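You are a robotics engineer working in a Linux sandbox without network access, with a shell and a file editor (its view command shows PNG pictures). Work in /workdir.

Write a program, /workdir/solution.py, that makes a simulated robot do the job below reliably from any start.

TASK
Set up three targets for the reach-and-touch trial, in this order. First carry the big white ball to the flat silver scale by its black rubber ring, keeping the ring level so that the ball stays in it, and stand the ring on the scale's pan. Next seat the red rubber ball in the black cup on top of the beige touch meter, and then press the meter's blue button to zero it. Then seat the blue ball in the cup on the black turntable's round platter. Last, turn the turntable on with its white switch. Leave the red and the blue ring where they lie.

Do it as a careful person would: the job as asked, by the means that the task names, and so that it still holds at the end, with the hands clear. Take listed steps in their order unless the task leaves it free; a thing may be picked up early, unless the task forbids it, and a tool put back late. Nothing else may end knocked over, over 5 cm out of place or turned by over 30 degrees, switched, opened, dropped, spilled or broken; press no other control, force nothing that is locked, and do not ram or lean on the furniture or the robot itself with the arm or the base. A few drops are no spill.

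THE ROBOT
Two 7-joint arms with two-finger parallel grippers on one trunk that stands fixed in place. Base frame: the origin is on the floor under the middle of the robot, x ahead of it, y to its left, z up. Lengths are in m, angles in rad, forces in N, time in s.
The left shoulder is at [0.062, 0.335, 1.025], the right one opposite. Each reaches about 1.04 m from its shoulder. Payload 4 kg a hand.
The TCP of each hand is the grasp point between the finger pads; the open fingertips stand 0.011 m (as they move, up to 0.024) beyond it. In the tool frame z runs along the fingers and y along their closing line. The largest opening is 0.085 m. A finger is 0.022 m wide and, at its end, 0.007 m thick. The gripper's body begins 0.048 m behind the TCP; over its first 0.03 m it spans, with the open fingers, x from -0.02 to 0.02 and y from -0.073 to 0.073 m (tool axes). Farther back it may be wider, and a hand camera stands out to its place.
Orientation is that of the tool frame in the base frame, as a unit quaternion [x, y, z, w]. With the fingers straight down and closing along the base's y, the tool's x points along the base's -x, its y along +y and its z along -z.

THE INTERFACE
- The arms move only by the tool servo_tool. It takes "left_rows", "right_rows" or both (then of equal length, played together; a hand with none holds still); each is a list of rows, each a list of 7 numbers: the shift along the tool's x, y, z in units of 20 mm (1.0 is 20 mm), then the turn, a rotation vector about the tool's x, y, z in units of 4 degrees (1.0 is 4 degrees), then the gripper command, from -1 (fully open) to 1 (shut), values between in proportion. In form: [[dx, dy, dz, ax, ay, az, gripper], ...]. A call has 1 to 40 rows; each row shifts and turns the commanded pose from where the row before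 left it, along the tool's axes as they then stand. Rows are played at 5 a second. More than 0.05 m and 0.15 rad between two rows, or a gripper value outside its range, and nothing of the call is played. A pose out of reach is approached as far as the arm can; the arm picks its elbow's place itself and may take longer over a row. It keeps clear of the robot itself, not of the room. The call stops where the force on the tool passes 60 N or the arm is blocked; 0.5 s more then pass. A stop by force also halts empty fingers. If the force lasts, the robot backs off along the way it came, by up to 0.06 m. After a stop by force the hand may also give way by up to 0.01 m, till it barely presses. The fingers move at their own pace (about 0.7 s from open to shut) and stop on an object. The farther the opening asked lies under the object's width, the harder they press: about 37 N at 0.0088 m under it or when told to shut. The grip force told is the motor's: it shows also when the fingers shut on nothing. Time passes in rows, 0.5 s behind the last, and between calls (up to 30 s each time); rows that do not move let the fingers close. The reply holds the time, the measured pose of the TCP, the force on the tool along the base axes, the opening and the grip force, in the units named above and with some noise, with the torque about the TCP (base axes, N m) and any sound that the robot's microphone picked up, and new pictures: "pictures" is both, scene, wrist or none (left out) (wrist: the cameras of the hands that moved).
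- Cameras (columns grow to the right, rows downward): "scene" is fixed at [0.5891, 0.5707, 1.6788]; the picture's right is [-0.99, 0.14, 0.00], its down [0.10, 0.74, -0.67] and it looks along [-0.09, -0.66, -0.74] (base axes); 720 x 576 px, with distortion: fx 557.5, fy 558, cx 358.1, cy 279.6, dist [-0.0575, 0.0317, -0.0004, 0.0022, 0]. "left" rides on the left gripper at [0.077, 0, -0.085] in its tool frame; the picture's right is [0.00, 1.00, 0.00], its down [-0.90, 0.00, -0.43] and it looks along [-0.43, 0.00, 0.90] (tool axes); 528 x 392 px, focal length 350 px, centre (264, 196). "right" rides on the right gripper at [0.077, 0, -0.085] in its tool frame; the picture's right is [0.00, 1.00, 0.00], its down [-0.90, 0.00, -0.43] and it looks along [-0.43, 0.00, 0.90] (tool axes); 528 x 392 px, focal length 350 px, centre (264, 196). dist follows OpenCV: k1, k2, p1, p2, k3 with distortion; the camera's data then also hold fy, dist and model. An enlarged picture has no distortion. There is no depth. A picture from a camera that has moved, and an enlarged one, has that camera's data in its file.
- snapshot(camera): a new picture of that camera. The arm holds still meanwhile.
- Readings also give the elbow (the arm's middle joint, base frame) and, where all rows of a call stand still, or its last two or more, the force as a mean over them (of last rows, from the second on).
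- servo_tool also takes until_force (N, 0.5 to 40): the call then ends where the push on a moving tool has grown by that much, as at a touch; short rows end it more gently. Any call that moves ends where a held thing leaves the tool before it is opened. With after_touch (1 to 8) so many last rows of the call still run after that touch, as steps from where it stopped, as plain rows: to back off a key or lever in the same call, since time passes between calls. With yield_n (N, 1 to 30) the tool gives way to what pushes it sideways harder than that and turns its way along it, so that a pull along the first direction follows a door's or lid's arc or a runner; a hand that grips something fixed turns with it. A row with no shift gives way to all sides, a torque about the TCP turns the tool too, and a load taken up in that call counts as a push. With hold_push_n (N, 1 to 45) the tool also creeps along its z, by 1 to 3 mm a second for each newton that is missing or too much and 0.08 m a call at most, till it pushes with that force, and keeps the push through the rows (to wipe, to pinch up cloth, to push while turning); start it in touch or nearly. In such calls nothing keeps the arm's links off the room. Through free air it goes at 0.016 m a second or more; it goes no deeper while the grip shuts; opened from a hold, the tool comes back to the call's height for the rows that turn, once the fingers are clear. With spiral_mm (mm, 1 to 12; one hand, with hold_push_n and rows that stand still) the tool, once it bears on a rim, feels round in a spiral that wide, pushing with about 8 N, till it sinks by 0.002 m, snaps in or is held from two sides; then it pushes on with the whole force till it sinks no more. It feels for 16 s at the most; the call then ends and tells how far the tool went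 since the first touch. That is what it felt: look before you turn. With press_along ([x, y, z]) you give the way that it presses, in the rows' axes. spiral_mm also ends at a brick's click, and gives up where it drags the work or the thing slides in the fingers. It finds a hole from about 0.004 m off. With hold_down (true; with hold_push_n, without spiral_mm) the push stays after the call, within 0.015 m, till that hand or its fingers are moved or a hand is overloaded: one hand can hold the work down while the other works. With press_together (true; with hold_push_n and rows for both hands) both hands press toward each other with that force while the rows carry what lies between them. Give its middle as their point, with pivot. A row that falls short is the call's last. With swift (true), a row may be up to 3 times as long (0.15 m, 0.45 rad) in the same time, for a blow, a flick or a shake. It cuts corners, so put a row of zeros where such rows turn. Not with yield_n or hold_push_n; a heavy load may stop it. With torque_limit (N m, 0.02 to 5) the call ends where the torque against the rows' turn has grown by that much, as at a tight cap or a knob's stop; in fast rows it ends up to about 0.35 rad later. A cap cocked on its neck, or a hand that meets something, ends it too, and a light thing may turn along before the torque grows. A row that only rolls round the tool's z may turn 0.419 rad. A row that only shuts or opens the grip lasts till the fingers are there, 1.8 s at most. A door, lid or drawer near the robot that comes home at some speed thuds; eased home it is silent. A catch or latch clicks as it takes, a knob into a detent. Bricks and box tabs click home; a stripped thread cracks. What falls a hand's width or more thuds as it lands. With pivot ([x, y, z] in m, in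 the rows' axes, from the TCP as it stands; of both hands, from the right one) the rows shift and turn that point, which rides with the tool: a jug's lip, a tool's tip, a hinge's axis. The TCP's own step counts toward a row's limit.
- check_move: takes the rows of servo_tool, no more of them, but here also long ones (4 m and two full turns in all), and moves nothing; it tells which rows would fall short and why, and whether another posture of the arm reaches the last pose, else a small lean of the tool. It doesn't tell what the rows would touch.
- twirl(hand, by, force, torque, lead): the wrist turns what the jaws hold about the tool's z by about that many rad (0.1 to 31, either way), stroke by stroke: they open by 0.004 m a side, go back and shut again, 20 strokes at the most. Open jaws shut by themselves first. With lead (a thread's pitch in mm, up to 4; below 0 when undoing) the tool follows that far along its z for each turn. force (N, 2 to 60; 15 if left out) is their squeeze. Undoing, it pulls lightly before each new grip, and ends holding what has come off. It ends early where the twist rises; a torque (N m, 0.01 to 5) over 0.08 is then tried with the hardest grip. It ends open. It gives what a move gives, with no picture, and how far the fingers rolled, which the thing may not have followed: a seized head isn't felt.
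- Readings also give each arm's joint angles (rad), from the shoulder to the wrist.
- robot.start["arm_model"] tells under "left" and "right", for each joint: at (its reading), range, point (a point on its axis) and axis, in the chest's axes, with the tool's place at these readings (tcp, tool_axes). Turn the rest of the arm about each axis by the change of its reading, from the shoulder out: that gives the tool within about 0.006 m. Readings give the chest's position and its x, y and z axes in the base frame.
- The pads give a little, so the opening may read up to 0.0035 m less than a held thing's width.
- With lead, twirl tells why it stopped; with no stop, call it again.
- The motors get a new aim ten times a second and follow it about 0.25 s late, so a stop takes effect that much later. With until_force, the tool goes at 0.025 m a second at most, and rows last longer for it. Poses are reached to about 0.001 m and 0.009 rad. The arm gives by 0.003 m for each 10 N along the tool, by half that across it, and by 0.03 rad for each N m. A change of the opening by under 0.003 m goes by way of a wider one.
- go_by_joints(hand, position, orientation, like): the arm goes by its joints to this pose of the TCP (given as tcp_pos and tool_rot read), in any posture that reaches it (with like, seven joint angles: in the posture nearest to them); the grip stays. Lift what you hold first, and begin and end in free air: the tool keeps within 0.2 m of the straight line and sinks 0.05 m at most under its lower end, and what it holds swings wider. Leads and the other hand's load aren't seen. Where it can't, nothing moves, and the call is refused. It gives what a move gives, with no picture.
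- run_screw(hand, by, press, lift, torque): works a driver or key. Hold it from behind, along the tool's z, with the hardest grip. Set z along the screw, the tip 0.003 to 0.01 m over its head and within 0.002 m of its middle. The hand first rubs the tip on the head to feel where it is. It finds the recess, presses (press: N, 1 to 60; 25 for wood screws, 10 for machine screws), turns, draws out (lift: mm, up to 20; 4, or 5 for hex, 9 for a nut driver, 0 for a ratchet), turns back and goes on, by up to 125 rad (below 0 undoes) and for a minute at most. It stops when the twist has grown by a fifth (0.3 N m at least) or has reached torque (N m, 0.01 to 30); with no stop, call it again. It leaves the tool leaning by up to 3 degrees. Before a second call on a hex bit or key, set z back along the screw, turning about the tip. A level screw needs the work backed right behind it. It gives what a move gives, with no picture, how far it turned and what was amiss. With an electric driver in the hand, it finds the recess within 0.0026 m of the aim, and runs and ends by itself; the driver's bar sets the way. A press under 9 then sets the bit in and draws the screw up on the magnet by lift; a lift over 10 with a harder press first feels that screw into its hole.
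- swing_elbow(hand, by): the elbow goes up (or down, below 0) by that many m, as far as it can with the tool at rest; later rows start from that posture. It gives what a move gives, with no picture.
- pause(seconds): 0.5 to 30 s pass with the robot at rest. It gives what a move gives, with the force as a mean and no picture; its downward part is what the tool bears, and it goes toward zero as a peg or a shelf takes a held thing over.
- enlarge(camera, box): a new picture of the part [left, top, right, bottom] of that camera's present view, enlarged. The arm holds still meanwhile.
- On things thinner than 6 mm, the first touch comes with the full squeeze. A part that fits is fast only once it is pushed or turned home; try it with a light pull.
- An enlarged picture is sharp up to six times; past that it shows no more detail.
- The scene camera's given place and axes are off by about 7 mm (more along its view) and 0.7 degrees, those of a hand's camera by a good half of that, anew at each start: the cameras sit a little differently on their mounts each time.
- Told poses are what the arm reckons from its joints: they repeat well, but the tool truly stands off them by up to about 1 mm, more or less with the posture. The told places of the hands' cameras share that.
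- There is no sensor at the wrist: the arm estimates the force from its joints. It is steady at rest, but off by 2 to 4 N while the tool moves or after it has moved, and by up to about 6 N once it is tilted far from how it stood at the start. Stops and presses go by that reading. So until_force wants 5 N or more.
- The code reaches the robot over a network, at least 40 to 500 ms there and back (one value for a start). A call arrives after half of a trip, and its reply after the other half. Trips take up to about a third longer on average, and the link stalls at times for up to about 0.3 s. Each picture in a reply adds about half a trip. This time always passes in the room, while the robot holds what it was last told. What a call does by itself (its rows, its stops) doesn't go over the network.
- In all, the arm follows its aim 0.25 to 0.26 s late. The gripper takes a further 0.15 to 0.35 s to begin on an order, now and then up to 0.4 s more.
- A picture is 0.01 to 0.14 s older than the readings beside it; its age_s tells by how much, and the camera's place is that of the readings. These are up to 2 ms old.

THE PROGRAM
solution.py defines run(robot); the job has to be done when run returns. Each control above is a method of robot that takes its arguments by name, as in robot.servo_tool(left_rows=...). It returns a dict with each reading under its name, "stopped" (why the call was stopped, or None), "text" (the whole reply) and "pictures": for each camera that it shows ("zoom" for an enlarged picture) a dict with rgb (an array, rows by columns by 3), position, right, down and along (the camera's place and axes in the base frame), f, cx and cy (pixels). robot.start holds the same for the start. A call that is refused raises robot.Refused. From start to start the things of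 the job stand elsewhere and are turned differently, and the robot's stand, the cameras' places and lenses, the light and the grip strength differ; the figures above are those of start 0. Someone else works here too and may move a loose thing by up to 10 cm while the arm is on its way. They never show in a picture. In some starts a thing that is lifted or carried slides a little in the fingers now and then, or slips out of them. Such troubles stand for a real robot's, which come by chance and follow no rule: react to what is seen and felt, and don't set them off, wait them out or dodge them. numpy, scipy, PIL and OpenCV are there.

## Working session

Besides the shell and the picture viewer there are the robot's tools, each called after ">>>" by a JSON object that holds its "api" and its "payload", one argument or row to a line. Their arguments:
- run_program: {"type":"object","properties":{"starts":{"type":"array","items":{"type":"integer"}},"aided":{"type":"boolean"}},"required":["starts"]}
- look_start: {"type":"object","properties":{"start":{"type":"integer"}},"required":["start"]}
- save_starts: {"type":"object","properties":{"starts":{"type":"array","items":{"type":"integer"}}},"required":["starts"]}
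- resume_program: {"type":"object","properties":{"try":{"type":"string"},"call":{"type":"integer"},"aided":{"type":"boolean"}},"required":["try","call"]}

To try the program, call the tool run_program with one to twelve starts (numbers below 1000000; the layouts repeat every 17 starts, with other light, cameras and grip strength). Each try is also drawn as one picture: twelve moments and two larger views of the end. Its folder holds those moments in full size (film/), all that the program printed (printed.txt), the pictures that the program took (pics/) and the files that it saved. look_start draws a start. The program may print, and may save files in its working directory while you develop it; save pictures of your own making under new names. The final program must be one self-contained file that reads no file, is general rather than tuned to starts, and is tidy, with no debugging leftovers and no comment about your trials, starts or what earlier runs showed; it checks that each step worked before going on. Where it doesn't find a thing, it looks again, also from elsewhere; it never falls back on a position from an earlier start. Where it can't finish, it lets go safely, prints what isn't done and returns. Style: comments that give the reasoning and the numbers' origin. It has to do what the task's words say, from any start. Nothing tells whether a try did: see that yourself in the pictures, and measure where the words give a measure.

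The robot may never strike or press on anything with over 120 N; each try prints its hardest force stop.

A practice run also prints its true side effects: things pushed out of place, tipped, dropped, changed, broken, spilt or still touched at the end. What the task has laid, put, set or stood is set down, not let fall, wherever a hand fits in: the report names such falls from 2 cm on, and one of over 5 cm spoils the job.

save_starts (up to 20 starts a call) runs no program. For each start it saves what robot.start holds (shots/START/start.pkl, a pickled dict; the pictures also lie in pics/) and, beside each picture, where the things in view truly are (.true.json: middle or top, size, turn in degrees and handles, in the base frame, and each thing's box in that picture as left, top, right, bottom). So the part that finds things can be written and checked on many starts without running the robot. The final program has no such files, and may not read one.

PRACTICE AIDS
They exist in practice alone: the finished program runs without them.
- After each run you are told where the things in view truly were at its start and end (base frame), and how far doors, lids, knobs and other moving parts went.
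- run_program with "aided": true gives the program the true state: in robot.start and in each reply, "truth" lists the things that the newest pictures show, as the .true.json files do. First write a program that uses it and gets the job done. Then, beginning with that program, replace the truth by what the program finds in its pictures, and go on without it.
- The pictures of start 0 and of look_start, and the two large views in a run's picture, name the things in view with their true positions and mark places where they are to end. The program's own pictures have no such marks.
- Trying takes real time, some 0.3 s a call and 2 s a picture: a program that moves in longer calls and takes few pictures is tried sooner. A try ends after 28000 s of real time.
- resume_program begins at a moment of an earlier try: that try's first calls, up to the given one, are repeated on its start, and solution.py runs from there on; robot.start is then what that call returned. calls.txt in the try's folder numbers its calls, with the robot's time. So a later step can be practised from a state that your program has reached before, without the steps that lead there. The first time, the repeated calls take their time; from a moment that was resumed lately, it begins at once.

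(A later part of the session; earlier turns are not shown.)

```bash
cd /workdir; ls; ls dev runs; cat dev/lib0.py; cat dev/e5.py
```

```text
dev
pics
runs
shots
solution.py
start0
dev:
e1.py
e2.py
e3.py
e4.py
e5.py
lib0.py
m0.png
m1.png
m2.png
mont.py
pr.sh
t1.py
tile.py
v.png
v2.png

runs:
002_start6
003_start11
004_start11
005_start11
006_start0
007_start13
007_start15
007_start2
007_start23
007_start27
007_start4
007_start5
007_start9
import numpy as np, cv2, pickle, time
from scipy.spatial.transform import Rotation as Rot
np.set_printoptions(precision=4, suppress=True, linewidth=160)
def toolR(yaw, pitch):
    """fingers point toward yaw, pitch under level; camera up. pitch 90, yaw 0 -> tool x = +x base"""
    y,p=np.radians(yaw),np.radians(pitch)
    z=np.array([np.cos(y)*np.cos(p),np.sin(y)*np.cos(p),-np.sin(p)])
    x=np.array([np.cos(y)*np.sin(p),np.sin(y)*np.sin(p),np.cos(p)])
    return np.column_stack([x,np.cross(z,x),z])
class Arm:
    verbose=True
    def __init__(s,robot,hand):
        s.r=robot;s.h=hand;s.last=robot.start;s.grip=-1.0
        if s.last[hand+'_width']<0.083: s.grip=1.0
        s.sync()
    def sync(s): s.cp,s.cR=s.p,s.R
    @property
    def p(s): return np.array(s.last[s.h+'_tcp_pos'])
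    @property
    def R(s): return Rot.from_quat(s.last[s.h+'_tool_rot']).as_matrix()
    def rows(s,way,step=0.04,ang=0.12):
        p,R=s.cp,s.cR;out=[]
        for q,Q in way:
            q=np.array(q,float);Q=R if Q is None else Q
            rv=Rot.from_matrix(R.T@Q).as_rotvec()
            n=max(1,int(np.ceil(max(np.linalg.norm(q-p)/step,np.linalg.norm(rv)/ang))))
            d=(q-p)/n;dR=Rot.from_rotvec(rv/n).as_matrix()
            for i in range(n):
                out.append([*(R.T@d/0.02),*(np.degrees(rv/n)/4),s.grip]);R=R@dR
            p=q
        return [[float(v) for v in r] for r in out]
    def play(s,rows,**kw):
        for i in range(0,len(rows),40):
            k=dict(kw)
            if i+40<len(rows):k.pop('pictures',None)
            s.last=s.r.servo_tool(**{s.h+'_rows':rows[i:i+40]},**k)
            if s.last['stopped']:
                print('STOP',s.last['stopped'][:80]);s.sync();break
            for r in rows[i:i+40]:
                s.cp=s.cp+s.cR@np.array(r[:3])*0.02;s.cR=s.cR@Rot.from_rotvec(np.radians(np.array(r[3:6])*4)).as_matrix()
        return s.last
    def go(s,p,R=None,step=0.04,ang=0.12,**kw):
        s.play(s.rows([(p,R)],step,ang),**kw)
        e=s.p-np.array(p)
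        if s.verbose: print(s.h,'go',np.array(p),'err mm',(e*1000).round(1),'rot',None if R is None else np.degrees(Rot.from_matrix(s.R@R.T).as_rotvec()).round(2),'F',s.last[s.h+'_contact_force'],'w',s.last[s.h+'_width'],'t',s.last['time'])
        return s.last
    def setgrip(s,g,**kw):
        s.grip=g
        s.play([[0,0,0,0,0,0,g]],**kw)
        print(s.h,'grip',g,'w',s.last[s.h+'_width'],'gf',s.last[s.h+'_grasp_force'],'F',s.last[s.h+'_contact_force'])
        return s.last
def project(pic,P):
    P=np.atleast_2d(P)-pic['position']
    x=P@pic['right']/(P@pic['along']);y=P@pic['down']/(P@pic['along'])
    if 'dist' in pic:
        k1,k2,p1,p2,k3=pic['dist'];r=x*x+y*y;g=1+k1*r+k2*r*r+k3*r**3
        x,y=x*g+2*p1*x*y+p2*(r+2*x*x),y*g+p1*(r+2*y*y)+2*p2*x*y
    return np.column_stack([pic['cx']+pic['f']*x,pic['cy']+pic.get('fy',pic['f'])*y])
def zoom(robot,P,half=60):
    pic=robot.start['pictures']['scene'] if 'scene' in robot.start.get('pictures',{}) else robot.snapshot(camera='scene')['pictures']['scene']
    u,v=project(pic,P)[0]
    u=min(max(u,half*1.25),719-half*1.25);v=min(max(v,half),575-half)
    return robot.enlarge(camera='scene',box=[int(u-half*1.25),int(v-half),int(u+half*1.25),int(v+half)])
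class Kin:
    def __init__(s,start,hand):
        m=start['arm_model'][hand]
        s.at=np.array(m['at']);s.rng=np.array(m['range']);s.pt=np.array(m['point'])+start['chest position'];s.ax=np.array(m['axis'])
        s.ax/=np.linalg.norm(s.ax,axis=1)[:,None]
        s.tcp=np.array(m['tcp'])+start['chest position'];s.R0=Rot.from_matrix(np.array(m['tool_axes']).T).as_matrix()
    def fk(s,q):
        Rs=Rot.from_rotvec(s.ax*(np.array(q)-s.at)[:,None]).as_matrix()
        R=np.eye(3);t=np.zeros(3);P=[];A=[]
        for i in range(7):
            P.append(R@s.pt[i]+t);A.append(R@s.ax[i])
            t=t+R@(s.pt[i]-Rs[i]@s.pt[i]);R=R@Rs[i]
        return R@s.tcp+t,R@s.R0,np.array(P),np.array(A)
    def ik(s,p,R,q0,n=60):
        q=np.array(q0,float)
        for i in range(n):
            x,Q,P,A=s.fk(q)
            e=np.r_[p-x,0.3*Rot.from_matrix(R@Q.T).as_rotvec()]
            if np.linalg.norm(e)<2e-4: return q
            J=np.vstack([np.cross(A,x-P).T,0.3*A.T])
            d=J.T@np.linalg.solve(J@J.T+1e-3*np.eye(6),e)
            q=np.clip(q+d*min(1,0.4/np.abs(d).max()),s.rng[:,0]+0.05,s.rng[:,1]-0.05)
        return None
def truth(r,name,near=None):
    c=[t for t in r['truth'] if t['name']==name]
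    if near is not None: c=[t for t in c if np.linalg.norm(np.array(t.get('centre',t.get('top')))[:2]-near[:2])<0.12]
    return c[0] if c else None
def tipL(w): return 0.011+np.sqrt(0.0575**2-(0.037-(0.085-w)/2)**2)-0.044
def gcmd(w): return float(np.clip(1-2*w/0.085,-1,1))
def joints(a,p,R,like):
    a.last=a.r.go_by_joints(hand=a.h,position=[float(v) for v in p],orientation=[float(v) for v in Rot.from_matrix(R).as_quat()],like=[float(v) for v in like])
    a.sync()
    print('joints',a.last[a.h+'_joint angles'],'err',((a.p-p)*1000).round(1),a.last['stopped'],a.last['time'])
SH={'right':np.array([0.06,-0.333,1.025]),'left':np.array([0.06,0.333,1.025])}
def camtcp(c,R): return np.array(c)-R@[0.077,0,-0.085]
def lookat(P,yaw,pitch,dist):
    R=toolR(yaw,pitch);al=R@[-0.43,0,0.903]
    return camtcp(np.array(P)-al*dist,R),R
def reach(h,p,R): return np.linalg.norm(p-0.309*R[:,2]-SH[h])
def run(robot):
    import sys,json
    sys.stdout=open('log.txt','w',buffering=1)
    TR=[]
    A={h:Arm(robot,h) for h in ('right','left')};a=A['right'];b=A['left']
    T={}
    def upd(r):
        if r.get('pictures'):
            TR.append(dict(pics={c:[float(v) for v in p['position']] for c,p in r['pictures'].items()},truth=r['truth'],time=r.get('time')));json.dump(TR,open('truth.json','w'))
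        for t in r.get('truth') or []:
            n=t['name'];c=np.array(t.get('centre',t.get('top')))
            if n in('rubber ball ring','lens cap','camera lens','turntable platter'): continue
            if n in T and np.linalg.norm(T[n]-c)>0.004: print('MOVED',n,T[n],c,r.get('time'))
            T[n]=c
            if n=='zero button':T['zt']=np.array(t['handles'][0])
        return r
    def odd(r):
        for l in r['text'].split('\n'):
            if not l.startswith(('time','left_','right_','chest','right joints','left joints')):print('   >',l[:200])
    def go(a,p,R,**k):
        r=upd(a.go(p,R,**k));odd(r)
        print('     q',r[a.h+'_joint angles'],'elbow',r[a.h+'_elbow'],'gf',r[a.h+'_grasp_force'])
        return r
    upd(robot.start)
    rings=[np.array(t['centre']) for t in robot.start['truth'] if t['name']=='rubber ball ring']
    rows=[[0,0,0,0,0,-45/9,-1]]*9
    r=robot.servo_tool(left_rows=rows,right_rows=rows);odd(r)
    for x in (a,b): x.last=r;x.sync()
    R=toolR(0,64.6)
    go(b,camtcp([0.45,0.22,1.33],R),R,pictures='wrist')
    go(b,camtcp([0.70,0.22,1.33],R),R,pictures='wrist')
    go(b,camtcp([0.50,0.40,1.30],R),R)
    go(a,camtcp([0.45,-0.08,1.33],R),R,pictures='wrist')
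    go(a,camtcp([0.68,-0.20,1.33],R),R,pictures='both')
    if 'white ball' not in T: T['white ball']=min(rings,key=lambda c:c[1]-c[0])+[0,0,.045]
    W=T['white ball']
    go(a,*lookat(W,-25,65,0.24),pictures='wrist')
    go(a,*lookat(W,60,65,0.24),pictures='wrist')
    yaw=50;th=26
    def tcp(yaw,xe,zc,ring):
        t=np.radians(th);u=np.array([np.cos(np.radians(yaw)),np.sin(np.radians(yaw)),0]);R=toolR(yaw,th)
        xc=xe-0.013*np.tan(t)
        return ring+u*xc+[0,0,zc]+0.011*R[:,0]-tipL(0.078)*R[:,2],R
    ring=np.r_[T['white ball'][:2],0.85]
    go(a,*tcp(yaw,-0.06,0.07,ring),pictures='wrist')
    ring=np.r_[T['white ball'][:2],0.85]
    go(a,*tcp(yaw,-0.04,0.004,ring),step=0.02)
    a.play(a.rows([(a.cp-[0,0,0.010],None)],step=0.0007),until_force=5);print('touch',a.p-tcp(yaw,-0.04,0,ring)[0])
    go(a,*tcp(yaw,-0.04,0.0008,ring),pictures='wrist')
    ring=np.r_[T['white ball'][:2],0.85]
    xe=-0.006
    for i in range(4):
        go(a,*tcp(yaw,xe,0.0008,ring),step=0.008)
        r=upd(a.setgrip(-0.65,pictures='wrist'))
        if r['right_width']>0.079: xe-=0.004
        elif r['right_width']<0.0735: xe+=0.003
        else:break
        a.setgrip(-1)
    go(a,*tcp(yaw,xe,0.02,ring),step=0.006,pictures='wrist')
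    go(a,*tcp(yaw,xe,0.08,ring),step=0.015)
    pan=T['bench scale pan']
    y2=next(y for y in (50,60,70,80,90) if reach('right',*tcp(y,xe,0,pan))>0.29)
    go(b,*lookat(pan,-55,38,0.45),pictures='wrist')
    r=go(a,*tcp(y2,xe,0.062,pan),step=0.02,pictures='both');print('gf',r['right_grasp_force'],[t for t in r['truth'] if 'ring' in t['name'] or 'white' in t['name']])
    go(a,*tcp(y2,xe,0.02,pan),step=0.012)
    upd(robot.snapshot(camera='left'))
    pan=T['bench scale pan']
    go(a,*tcp(y2,xe,0.005,pan),step=0.012,pictures='wrist')
    a.play(a.rows([(a.cp-[0,0,0.010],None)],step=0.0007),until_force=5);print('touch',a.p-tcp(y2,xe,0,pan)[0]);odd(a.last)
    a.setgrip(-1)
    go(a,a.cp-a.cR[:,2]*0.06,a.cR,step=0.01,pictures='wrist')
    upd(robot.snapshot(camera='left'))
    go(b,camtcp([0.50,0.40,1.30],toolR(0,64.6)),toolR(0,64.6))
    go(a,a.cp+[0,0,0.14],a.cR,pictures='wrist')
    def ball(a,name,cupname,rad):
        B=T[name];S=SH[a.h]
        yaw=np.degrees(np.arctan2(*(B-S)[1::-1]))
        go(a,*lookat(B,yaw,72,0.26),pictures='wrist')
        B=T[name];R=toolR(yaw,72)
        go(a,B-R[:,2]*0.06,R,pictures='wrist')
        B=T[name]
        go(a,B-R[:,2]*0.0105,R,step=0.015)
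        upd(a.setgrip(gcmd(2*rad-0.010),pictures='wrist'))
        go(a,a.cp+[0,0,0.025],R,step=0.008,pictures='wrist')
        C=T[cupname]+[0,0,rad]
        go(a,np.r_[a.cp[:2],C[2]+0.045],R,step=0.02)
        yaw=np.degrees(np.arctan2(*(C-S)[1::-1]))
        pitch=next(p for p in (72,65,60,55,50,45) if reach(a.h,C+[0,0,.04],toolR(yaw,p))<0.69)
        R=toolR(yaw,pitch)
        go(a,C-R[:,2]*0.0105+[0,0,0.035]-0.06*np.r_[R[:2,2],0]/np.linalg.norm(R[:2,2]),R,step=0.025,pictures='wrist')
        go(a,C-R[:,2]*0.0105+[0,0,0.035],R,step=0.025)
        go(a,C-R[:,2]*0.0105+[0,0,0.006],R,step=0.01)
        a.play(a.rows([(a.cp-[0,0,0.014],None)],step=0.001),until_force=5);print('touch',a.p-(C-R[:,2]*0.0105));odd(a.last)
        a.setgrip(-1)
        go(a,a.cp-R[:,2]*0.06+[0,0,.04],R,step=0.02,pictures='wrist');print(name,T[name])
    ball(a,'red ball','touch meter seat',0.03)
    Z=T['zt'];yaw=np.degrees(np.arctan2(*(Z-SH['right'])[1::-1]));R=toolR(yaw,78)
    go(a,*lookat(Z+[0.02,0.02,0],yaw,78,0.24),pictures='wrist')
    a.setgrip(1)
    p=Z-0.024*R[:,2]+0.004*R[:,0]
    go(a,p+[0,0,0.008],R,step=0.02,pictures='wrist')
    a.play(a.rows([(a.cp-[0,0,0.02],None)],step=0.001),until_force=10);print('press',a.p-p,a.last['right_contact_force']);odd(a.last)
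    go(a,p+[0,0,0.02],R)
    a.grip=-1
    go(a,*lookat(Z+[0.02,0.02,0],yaw,78,0.24),pictures='wrist')
    go(a,[0.5,-0.42,1.15],toolR(0,70))
    ball(b,'blue ball','turntable cup',0.028)
    S=T['turntable switch']+[0.005,0,-0.01];R=toolR(0,82)
    go(b,*lookat(S+[0.02,0,0],0,70,0.22),pictures='wrist')
    b.setgrip(1)
    p=S+[-0.02,0,0.008]-0.024*R[:,2]-0.011*R[:,0]+[0,0,.003]
    go(b,p+[0,0,.03],R)
    go(b,p,R,step=0.01,pictures='wrist')
    b.play(b.rows([(b.cp+[0.024,0,0],None)],step=0.0015),until_force=10);print('push',b.p-p,b.last['left_contact_force']);odd(b.last)
    go(b,p+[0,0,0.03],R)
    b.grip=-1
    go(b,*lookat(S+[0.02,0,0],0,70,0.22),pictures='wrist')
    go(b,camtcp([0.70,0.22,1.33],toolR(0,64.6)),toolR(0,64.6),pictures='wrist')
    upd(robot.snapshot(camera='left'))
```

```bash
cd /workdir; cat shots/0/pics/000_scene.true.json | head -c 6000; echo; ls runs/007_start9 runs/007_start9/pics; cat runs/007_start9/calls.txt | head -120
```

```text
{"time_s": 0.0, "things": [{"name": "rubber ball ring", "centre": [0.76, -0.32, 0.857], "size": [0.079, 0.079, 0.014], "yaw": -90.0, "tilt": 0, "foot_top_z": [0.85, 0.864], "box": [206, 231, 242, 250]}, {"name": "bench scale pan", "top": [0.538, -0.103, 0.868], "size": [0.146, 0.14], "yaw": -90.0}, {"name": "red ball", "centre": [0.57, -0.28, 0.88], "size": [0.06, 0.06, 0.06], "yaw": -90.0, "tilt": 0, "foot_top_z": [0.85, 0.91], "box": [299, 217, 328, 246]}, {"name": "touch meter seat", "top": [0.81, -0.07, 0.917], "size": [0.048, 0.048], "yaw": -90.0}, {"name": "zero button", "centre": [0.679, -0.115, 0.909], "handles": [[0.679, -0.115, 0.913]], "moves": "slides", "axis": [0.0, 0.0, -1.0], "now": -0.0, "shut_open": [0.0, 0.004], "box": [254, 281, 266, 293]}, {"name": "blue ball", "centre": [0.53, 0.18, 0.878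], "size": [0.056, 0.056, 0.056], "yaw": -90.0, "tilt": 0, "foot_top_z": [0.85, 0.906], "box": [345, 414, 381, 452]}, {"name": "turntable cup", "top": [0.825, 0.145, 0.914], "size": [0.048, 0.048], "yaw": -90.0}, {"name": "turntable switch", "centre": [0.672, 0.27, 0.905], "handles": [[0.67, 0.27, 0.911]], "moves": "turns", "axis": [0.0, 1.0, 0.0], "pivot": [0.677, 0.27, 0.895], "now": -25.0, "shut_open": [-25.0, 25.0], "box": [264, 489, 275, 504]}, {"name": "rubber ball ring", "centre": [0.53, 0.18, 0.857], "size": [0.079, 0.079, 0.014], "yaw": -90.0, "tilt": 0, "foot_top_z": [0.85, 0.864], "box": [338, 417, 388, 464]}, {"name": "speed dial", "centre": [0.678, 0.12, 0.91], "handles": [[0.678, 0.12, 0.914]], "moves": "turns", "axis": [0.0, 0.0, -1.0], "pivot": [0.678, 0.12, 0.896], "now": -50.0, "shut_open": [-50.0, 50.0], "box": [253, 389, 273, 408]}, {"name": "bench scale", "centre": [0.52, -0.103, 0.859], "size": [0.17, 0.22, 0.018], "yaw": -90.0, "tilt": 0, "foot_top_z": [0.85, 0.868], "box": [288, 261, 412, 340]}, {"name": "bench scale tare button", "centre": [0.434, -0.158, 0.869], "handles": [[0.434, -0.158, 0.871]], "moves": "slides", "axis": [0.0, 0.0, -1.0], "now": -0.0, "shut_open": [0.0, 0.002], "box": [383, 268, 392, 275]}]}
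runs/007_start9:
calls.txt
film
film.png
log.txt
pics
printed.txt
solution.py
truth.json

runs/007_start9/pics:
000_left.json
000_left.png
000_right.json
000_right.png
000_scene.json
000_scene.png
002_left.json
002_left.png
004_left.json
004_left.png
006_right.json
006_right.png
008_right.json
008_right.png
008_scene.json
008_scene.png
009_right.json
009_right.png
010_right.json
010_right.png
011_right.json
011_right.png
015_right.json
015_right.png
018_right.json
018_right.png
019_right.json
019_right.png
022_left.json
022_left.png
023_right.json
023_right.png
023_scene.json
023_scene.png
025_left.json
025_left.png
026_right.json
026_right.png
030_right.json
030_right.png
031_left.json
031_left.png
034_right.json
034_right.png
035_right.json
035_right.png
036_right.json
036_right.png
039_right.json
039_right.png
040_right.json
040_right.png
043_right.json
043_right.png
050_right.json
050_right.png
051_right.json
051_right.png
054_right.json
054_right.png
058_right.json
058_right.png
061_left.json
061_left.png
062_left.json
062_left.png
064_left.json
064_left.png
066_left.json
066_left.png
068_left.json
068_left.png
075_left.json
075_left.png
076_left.json
076_left.png
080_left.json
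080_left.png
084_left.json
084_left.png
085_left.json
085_left.png
086_left.json
086_left.png
1 3.7 s servo_tool
2 5.2 s servo_tool
3 7.5 s servo_tool
4 9.5 s servo_tool
5 12.9 s servo_tool
6 15.0 s servo_tool
7 16.7 s servo_tool
8 19.9 s servo_tool
9 22.0 s servo_tool
10 23.4 s servo_tool
11 26.9 s servo_tool
12 27.7 s servo_tool
13 29.3 s servo_tool
14 31.4 s servo_tool
15 32.8 s servo_tool
16 34.3 s servo_tool
17 36.6 s servo_tool
18 41.3 s servo_tool
19 42.8 s servo_tool
20 42.9 s snapshot
21 43.9 s servo_tool
22 47.0 s servo_tool
23 48.2 s servo_tool
24 50.0 s servo_tool
25 50.1 s snapshot
26 52.5 s servo_tool
27 54.7 s servo_tool
28 57.5 s servo_tool
29 58.8 s servo_tool
30 61.0 s servo_tool
31 62.1 s servo_tool
32 64.3 s servo_tool
33 65.8 s servo_tool
34 68.8 s servo_tool
35 70.8 s servo_tool
36 71.9 s servo_tool
37 74.7 s servo_tool
38 75.9 s servo_tool
39 78.2 s servo_tool
40 79.5 s servo_tool
41 81.3 s servo_tool
42 83.2 s servo_tool
43 87.4 s servo_tool
44 88.2 s servo_tool
45 89.9 s servo_tool
46 92.8 s servo_tool
47 94.7 s servo_tool
48 96.0 s servo_tool
49 97.4 s servo_tool
50 98.8 s servo_tool
51 100.3 s servo_tool
52 101.7 s servo_tool
53 104.3 s servo_tool
54 105.7 s servo_tool
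55 106.9 s servo_tool
56 109.5 s servo_tool
57 110.7 s servo_tool
58 112.3 s servo_tool
59 114.7 s servo_tool
60 117.3 s servo_tool
61 118.3 s servo_tool
62 119.7 s servo_tool
63 123.7 s servo_tool
64 124.5 s servo_tool
65 125.5 s servo_tool
66 127.5 s servo_tool
67 127.7 s snapshot
```

```bash
cd /workdir; cat dev/tile.py; P=runs/007_start9/pics; python dev/tile.py dev/v.png 3 528 $P/002_left.png $P/004_left.png $P/006_right.png $P/008_right.png $P/009_right.png $P/010_right.png $P/011_right.png $P/015_right.png $P/022_left.png
```

```text
import sys, cv2, numpy as np
out=sys.argv[1]; cols=int(sys.argv[2]); w=int(sys.argv[3]); fs=sys.argv[4:]
ims=[]
for f in fs:
    im=cv2.imread(f); h=int(round(im.shape[0]*w/im.shape[1])); im=cv2.resize(im,(w,h),interpolation=cv2.INTER_AREA if w<im.shape[1] else cv2.INTER_CUBIC)
    cv2.putText(im,'/'.join(f.split('/')[-3::2])[:-4],(4,14),0,0.45,(0,255,255),1); ims.append(im)
H=max(i.shape[0] for i in ims)
ims=[np.pad(i,((0,H-i.shape[0]),(0,0),(0,0))) for i in ims]
while len(ims)%cols: ims.append(ims[0]*0)
cv2.imwrite(out,np.vstack([np.hstack(ims[i:i+cols]) for i in range(0,len(ims),cols)]))
```

View /workdir/dev/v.png

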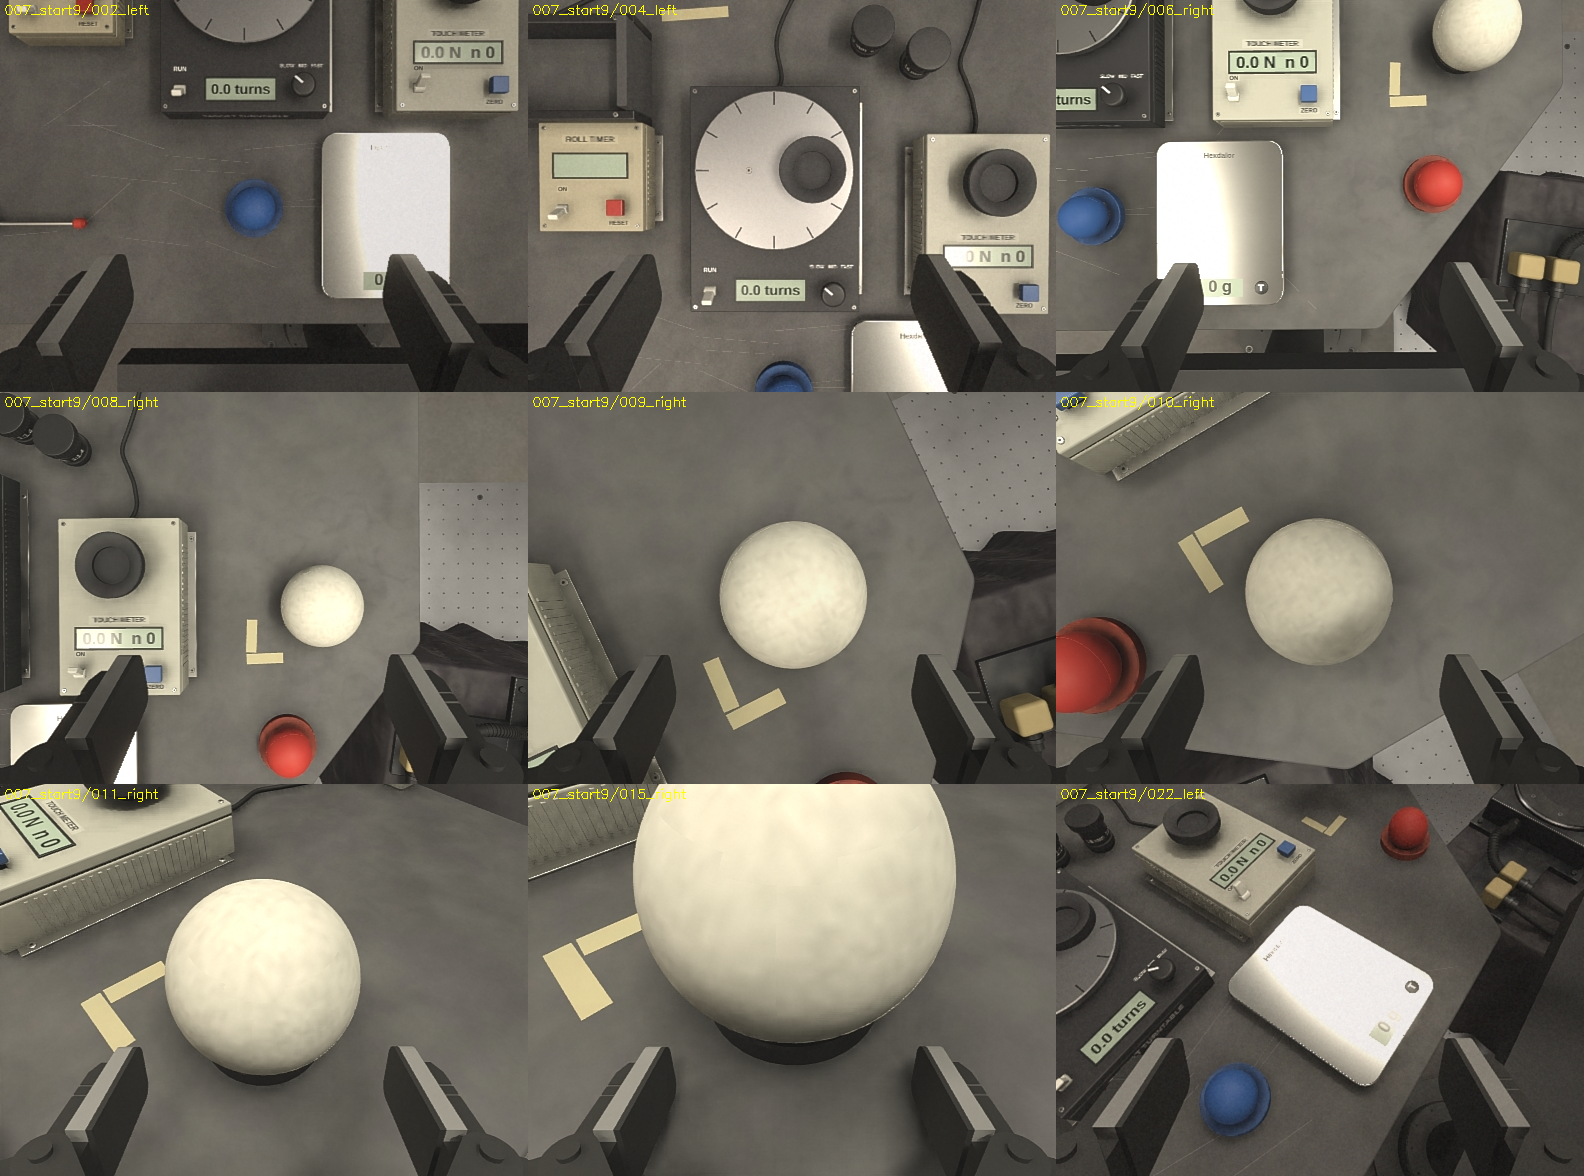

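View /workdir/start0/pics/000_scene.png

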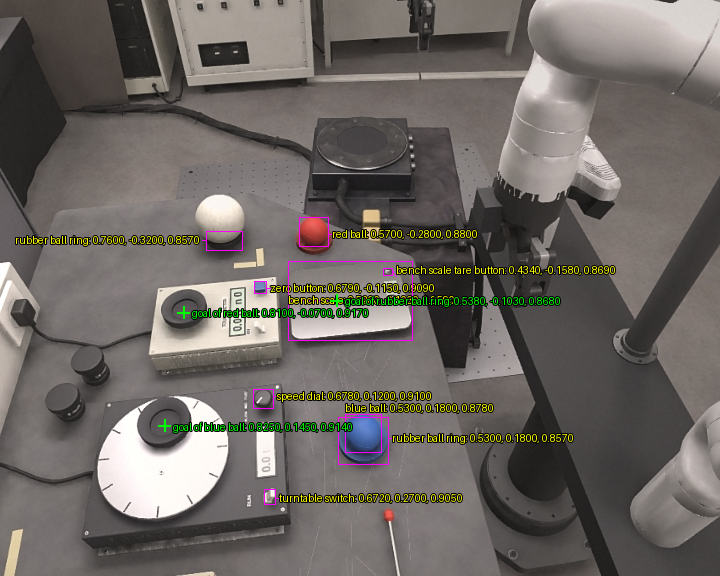

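```bash
cd /workdir; cat > dev/t2.py <<'E'
import pickle,json,numpy as np
np.set_printoptions(precision=3,suppress=True,linewidth=200)
for s in range(17):
    st=pickle.load(open(f'shots/{s}/start.pkl','rb'))
    T={}
    for c in('scene','left','right'):
        for t in json.load(open(f'shots/{s}/pics/000_{c}.true.json'))['things']:
            T[t['name']]=t.get('centre',t.get('top'))
    print(s,'W',T.get('white ball'),'R',T.get('red ball'),'B',T.get('blue ball'),'pan',T.get('bench scale pan'),'seat',T.get('touch meter seat'),'cup',T.get('turntable cup'))
    print('    L',np.array(st['left_tcp_pos']),np.array(st['left_joint angles']),'R',np.array(st['right_tcp_pos']),np.array(st['right_joint angles']))
print(st['arm_model'])
print(st['text'][:1500])
E
python dev/t2.py
```

```text
0 W None R [0.57, -0.28, 0.88] B [0.53, 0.18, 0.878] pan [0.538, -0.103, 0.868] seat [0.81, -0.07, 0.917] cup [0.825, 0.145, 0.914]
    L [0.349 0.14  1.177] [ 0.436  0.087 -0.161  1.349  0.014  1.705  2.548] R [ 0.307 -0.576  1.143] [-0.853  0.084 -0.075  1.463  0.005  1.597 -2.365]
1 W None R [0.52, -0.23, 0.88] B [0.48, 0.23, 0.878] pan [0.488, 0.068, 0.868] seat [0.76, -0.02, 0.917] cup [0.775, 0.195, 0.914]
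    L [0.421 0.185 1.143] [-0.042  0.218 -0.55   1.335  0.113  1.618  2.648] R [ 0.332 -0.549  1.196] [-0.19   0.096  0.569  1.29  -0.052  1.77  -2.395]
2 W [0.66, -0.37, 0.902] R [0.47, -0.33, 0.88] B [0.43, 0.13, 0.878] pan [0.438, -0.075, 0.868] seat [0.71, -0.12, 0.917] cup [0.725, 0.095, 0.914]
    L [0.36  0.108 1.167] [ 0.511  0.15  -0.15   1.311  0.023  1.682  2.485] R [ 0.404 -0.22   1.142] [-0.571  0.262 -1.162  1.407  0.241  1.628  2.576]
3 W None R [0.47, -0.23, 0.88] B [0.43, 0.23, 0.878] pan [0.438, 0.014, 0.868] seat [0.71, -0.02, 0.917] cup [0.725, 0.195, 0.914]
    L [0.403 0.223 1.143] [-0.682  0.417 -1.503  1.41   0.419  1.689  2.381] R [ 0.331 -0.551  1.166] [-0.192  0.084  0.559  1.4   -0.044  1.672 -2.398]
4 W None R [0.52, -0.28, 0.88] B [0.48, 0.18, 0.878] pan [0.488, -0.14, 0.868] seat [0.76, -0.07, 0.917] cup [0.775, 0.145, 0.914]
    L [0.359 0.112 1.186] [ 0.459  0.154 -0.211  1.246  0.033  1.744  2.48 ] R [ 0.309 -0.577  1.201] [-0.642  0.099  0.168  1.257 -0.017  1.787 -2.335]
5 W [0.66, -0.27, 0.902] R [0.47, -0.23, 0.88] B [0.43, 0.23, 0.878] pan [0.438, 0.086, 0.868] seat [0.71, -0.02, 0.917] cup [0.725, 0.195, 0.914]
    L [0.347 0.144 1.188] [ 0.433  0.082 -0.154  1.318  0.012  1.742  2.557] R [ 0.438 -0.141  1.143] [ 0.082  0.307 -0.56   1.229  0.162  1.648  2.532]
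6 W None R [0.57, -0.23, 0.88] B [0.53, 0.23, 0.878] pan [0.538, 0.022, 0.868] seat [0.81, -0.02, 0.917] cup [0.825, 0.195, 0.914]
    L [0.389 0.245 1.18 ] [-0.161  0.089 -0.464  1.347  0.042  1.714  2.847] R [ 0.33  -0.553  1.203] [-0.178  0.103  0.604  1.264 -0.059  1.794 -2.375]
7 W None R [0.52, -0.28, 0.88] B [0.48, 0.18, 0.878] pan [0.488, -0.131, 0.868] seat [0.76, -0.07, 0.917] cup [0.775, 0.145, 0.914]
    L [0.345 0.148 1.222] [0.562 0.086 0.    1.203 0.    1.852 2.58 ] R [ 0.308 -0.577  1.183] [-0.401  0.089  0.436  1.332 -0.037  1.73  -2.309]
8 W None R [0.52, -0.28, 0.88] B [0.48, 0.18, 0.878] pan [0.488, 0.008, 0.868] seat [0.76, -0.07, 0.917] cup [0.775, 0.145, 0.914]
    L [0.406 0.215 1.143] [ 0.066  0.134 -0.297  1.412  0.038  1.602  2.782] R [ 0.314 -0.571  1.181] [-0.148  0.094  0.707  1.346 -0.063  1.724 -2.299]
9 W None R [0.47, -0.23, 0.88] B [0.43, 0.23, 0.878] pan [0.438, 0.056, 0.868] seat [0.71, -0.02, 0.917] cup [0.725, 0.195, 0.914]
    L [0.407 0.214 1.143] [-0.332  0.192 -0.815  1.398  0.14   1.609  2.674] R [ 0.334 -0.548  1.177] [-0.141  0.091  0.609  1.358 -0.052  1.71  -2.4  ]
10 W [0.76, -0.32, 0.902] R [0.57, -0.28, 0.88] B [0.53, 0.18, 0.878] pan [0.538, -0.095, 0.868] seat [0.81, -0.07, 0.917] cup [0.825, 0.145, 0.914]
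    L [0.421 0.184 1.143] [-0.04   0.22  -0.552  1.335  0.113  1.618  2.648] R [ 0.426 -0.172  1.143] [-0.009  0.246 -0.562  1.306  0.129  1.627  2.609]
11 W None R [0.52, -0.23, 0.88] B [0.48, 0.23, 0.878] pan [0.488, 0.065, 0.868] seat [0.76, -0.02, 0.917] cup [0.775, 0.195, 0.914]
    L [0.406 0.217 1.143] [-0.646  0.412 -1.464  1.395  0.41   1.688  2.382] R [ 0.333 -0.549  1.183] [-0.197  0.091  0.553  1.335 -0.049  1.728 -2.4  ]
12 W None R [0.57, -0.23, 0.88] B [0.53, 0.23, 0.878] pan [0.538, 0.016, 0.868] seat [0.81, -0.02, 0.917] cup [0.825, 0.195, 0.914]
    L [0.391 0.242 1.142] [-0.258  0.098 -0.576  1.466  0.052  1.595  2.827] R [ 0.33  -0.553  1.143] [-0.511  0.08   0.204  1.466 -0.016  1.597 -2.428]
13 W None R [0.52, -0.23, 0.88] B [0.48, 0.23, 0.878] pan [0.419, -0.02, 0.868] seat [0.76, -0.02, 0.917] cup [0.775, 0.195, 0.914]
    L [0.333 0.175 1.193] [ 0.496  0.01  -0.016  1.379  0.     1.752  2.63 ] R [ 0.33  -0.553  1.189] [-0.304  0.093  0.449  1.311 -0.04   1.747 -2.398]
14 W None R [0.47, -0.23, 0.88] B [0.43, 0.23, 0.878] pan [0.438, -0.056, 0.868] seat [0.71, -0.02, 0.917] cup [0.725, 0.195, 0.914]
    L [0.348 0.143 1.167] [ 0.469  0.075 -0.115  1.393  0.009  1.674  2.559] R [ 0.33  -0.553  1.195] [-0.138  0.098  0.648  1.295 -0.061  1.768 -2.368]
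15 W [0.66, -0.32, 0.902] R [0.47, -0.28, 0.88] B [0.43, 0.18, 0.878] pan [0.438, -0.116, 0.868] seat [0.71, -0.07, 0.917] cup [0.725, 0.145, 0.914]
    L [0.354 0.126 1.182] [ 0.518  0.115 -0.096  1.302  0.01   1.724  2.529] R [ 0.408 -0.212  1.142] [-0.525  0.281 -1.15   1.389  0.257  1.634  2.546]
16 W None R [0.52, -0.23, 0.88] B [0.48, 0.23, 0.878] pan [0.488, -0.083, 0.868] seat [0.76, -0.02, 0.917] cup [0.775, 0.195, 0.914]
    L [0.395 0.236 1.177] [-0.71   0.298 -1.368  1.323  0.297  1.747  2.546] R [ 0.327 -0.556  1.199] [-0.195  0.099  0.595  1.278 -0.058  1.782 -2.365]
{'left': {'at': [-0.7107, 0.2981, -1.36904, 1.32366, 0.29706, 1.74795, 2.54591], 'range': [[-3.05433, 3.05433], [-2.19911, 2.19911], [-3.05433, 3.05433], [0.03491, 2.53073], [-3.05433, 3.05433], [-2.04204, 2.04204], [-3.05433, 3.05433]], 'point': [[0.06, 0.33, -0.1284], [0.0565, 0.3341, 0.0], [0.0992, 0.3792, 0.2011], [0.1423, 0.4147, 0.404], [0.3085, 0.2948, 0.4427], [0.3947, 0.2362, 0.4614], [0.3947, 0.236, 0.294]], 'axis': [[0.0, 0.0, -1.0], [-0.6524, 0.7579, 0.0], [0.2227, 0.1917, 0.9559], [0.5791, 0.7628, -0.2878], [0.8149, -0.5519, 0.1768], [0.5607, 0.828, 0.0002], [0.0007, -0.0002, -1.0]], 'slides': [False, False, False, False, False, False, False], 'tcp': [0.3948, 0.236, 0.1519], 'tool_axes': [[-1.0, -0.0005, -0.0007], [-0.0005, 1.0, -0.0002], [0.0007, -0.0002, -1.0]]}, 'right': {'at': [-0.19513, 0.09931, 0.59533, 1.27723, -0.05707, 1.78163, -2.36562], 'range': [[-3.05433, 3.05433], [-2.19911, 2.19911], [-3.05433, 3.05433], [0.03491, 2.53073], [-3.05433, 3.05433], [-2.04204, 2.04204], [-3.05433, 3.05433]], 'point': [[0.06, -0.33, -0.1284], [0.059, -0.3353, 0.0], [0.0782, -0.3456, 0.2093], [0.1032, -0.3451, 0.4183], [0.2532, -0.4834, 0.4616], [0.3272, -0.5559, 0.4838], [0.3273, -0.5557,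 0.3163]], 'axis': [[0.0, 0.0, 1.0], [0.1938, 0.981, 0.0], [-0.0974, 0.0192, -0.9951], [0.7079, 0.7042, -0.0556], [-0.6978, 0.685, -0.2094], [0.7005, 0.7137, 0.0001], [-0.0001, 0.0, 1.0]], 'slides': [False, False, False, False, False, False, False], 'tcp': [0.3274, -0.5557, 0.1743], 'tool_axes': [[-1.0, 0.0002, -0.0001], [0.0002, 1.0, 0.0], [0.0001, 0.0, -1.0]]}}
time: 0.0
left_tcp_pos: [0.3948, 0.236, 1.1767]
left_tool_rot: [0.0, 1.0, 0.0, 0.0]
left_contact_force: [0.0, 0.0, 0.0]
left_moment: [0.0, 0.0, 0.0]
left_width: 0.0852
left_grasp_force: 0.0
left_joint angles: [-0.71, 0.298, -1.368, 1.323, 0.297, 1.747, 2.546]
left_elbow: [0.1422, 0.415, 1.429]
right_tcp_pos: [0.327, -0.5558, 1.199]
right_tool_rot: [0.0, 1.0, 0.0, 0.0]
right_contact_force: [0.0, 0.0, 0.0]
right_moment: [0.0, 0.0, 0.0]
right_width: 0.0852
right_grasp_force: 0.0
right_joint angles: [-0.195, 0.099, 0.595, 1.278, -0.058, 1.782, -2.365]
right_elbow: [0.1029, -0.345, 1.4432]
chest position: [0.0, 0.0001, 1.0249]
chest axes: [[1.0, -0.0002, 0.0], [0.0002, 1.0, 0.0], [0.0, 0.0, 1.0]]
```

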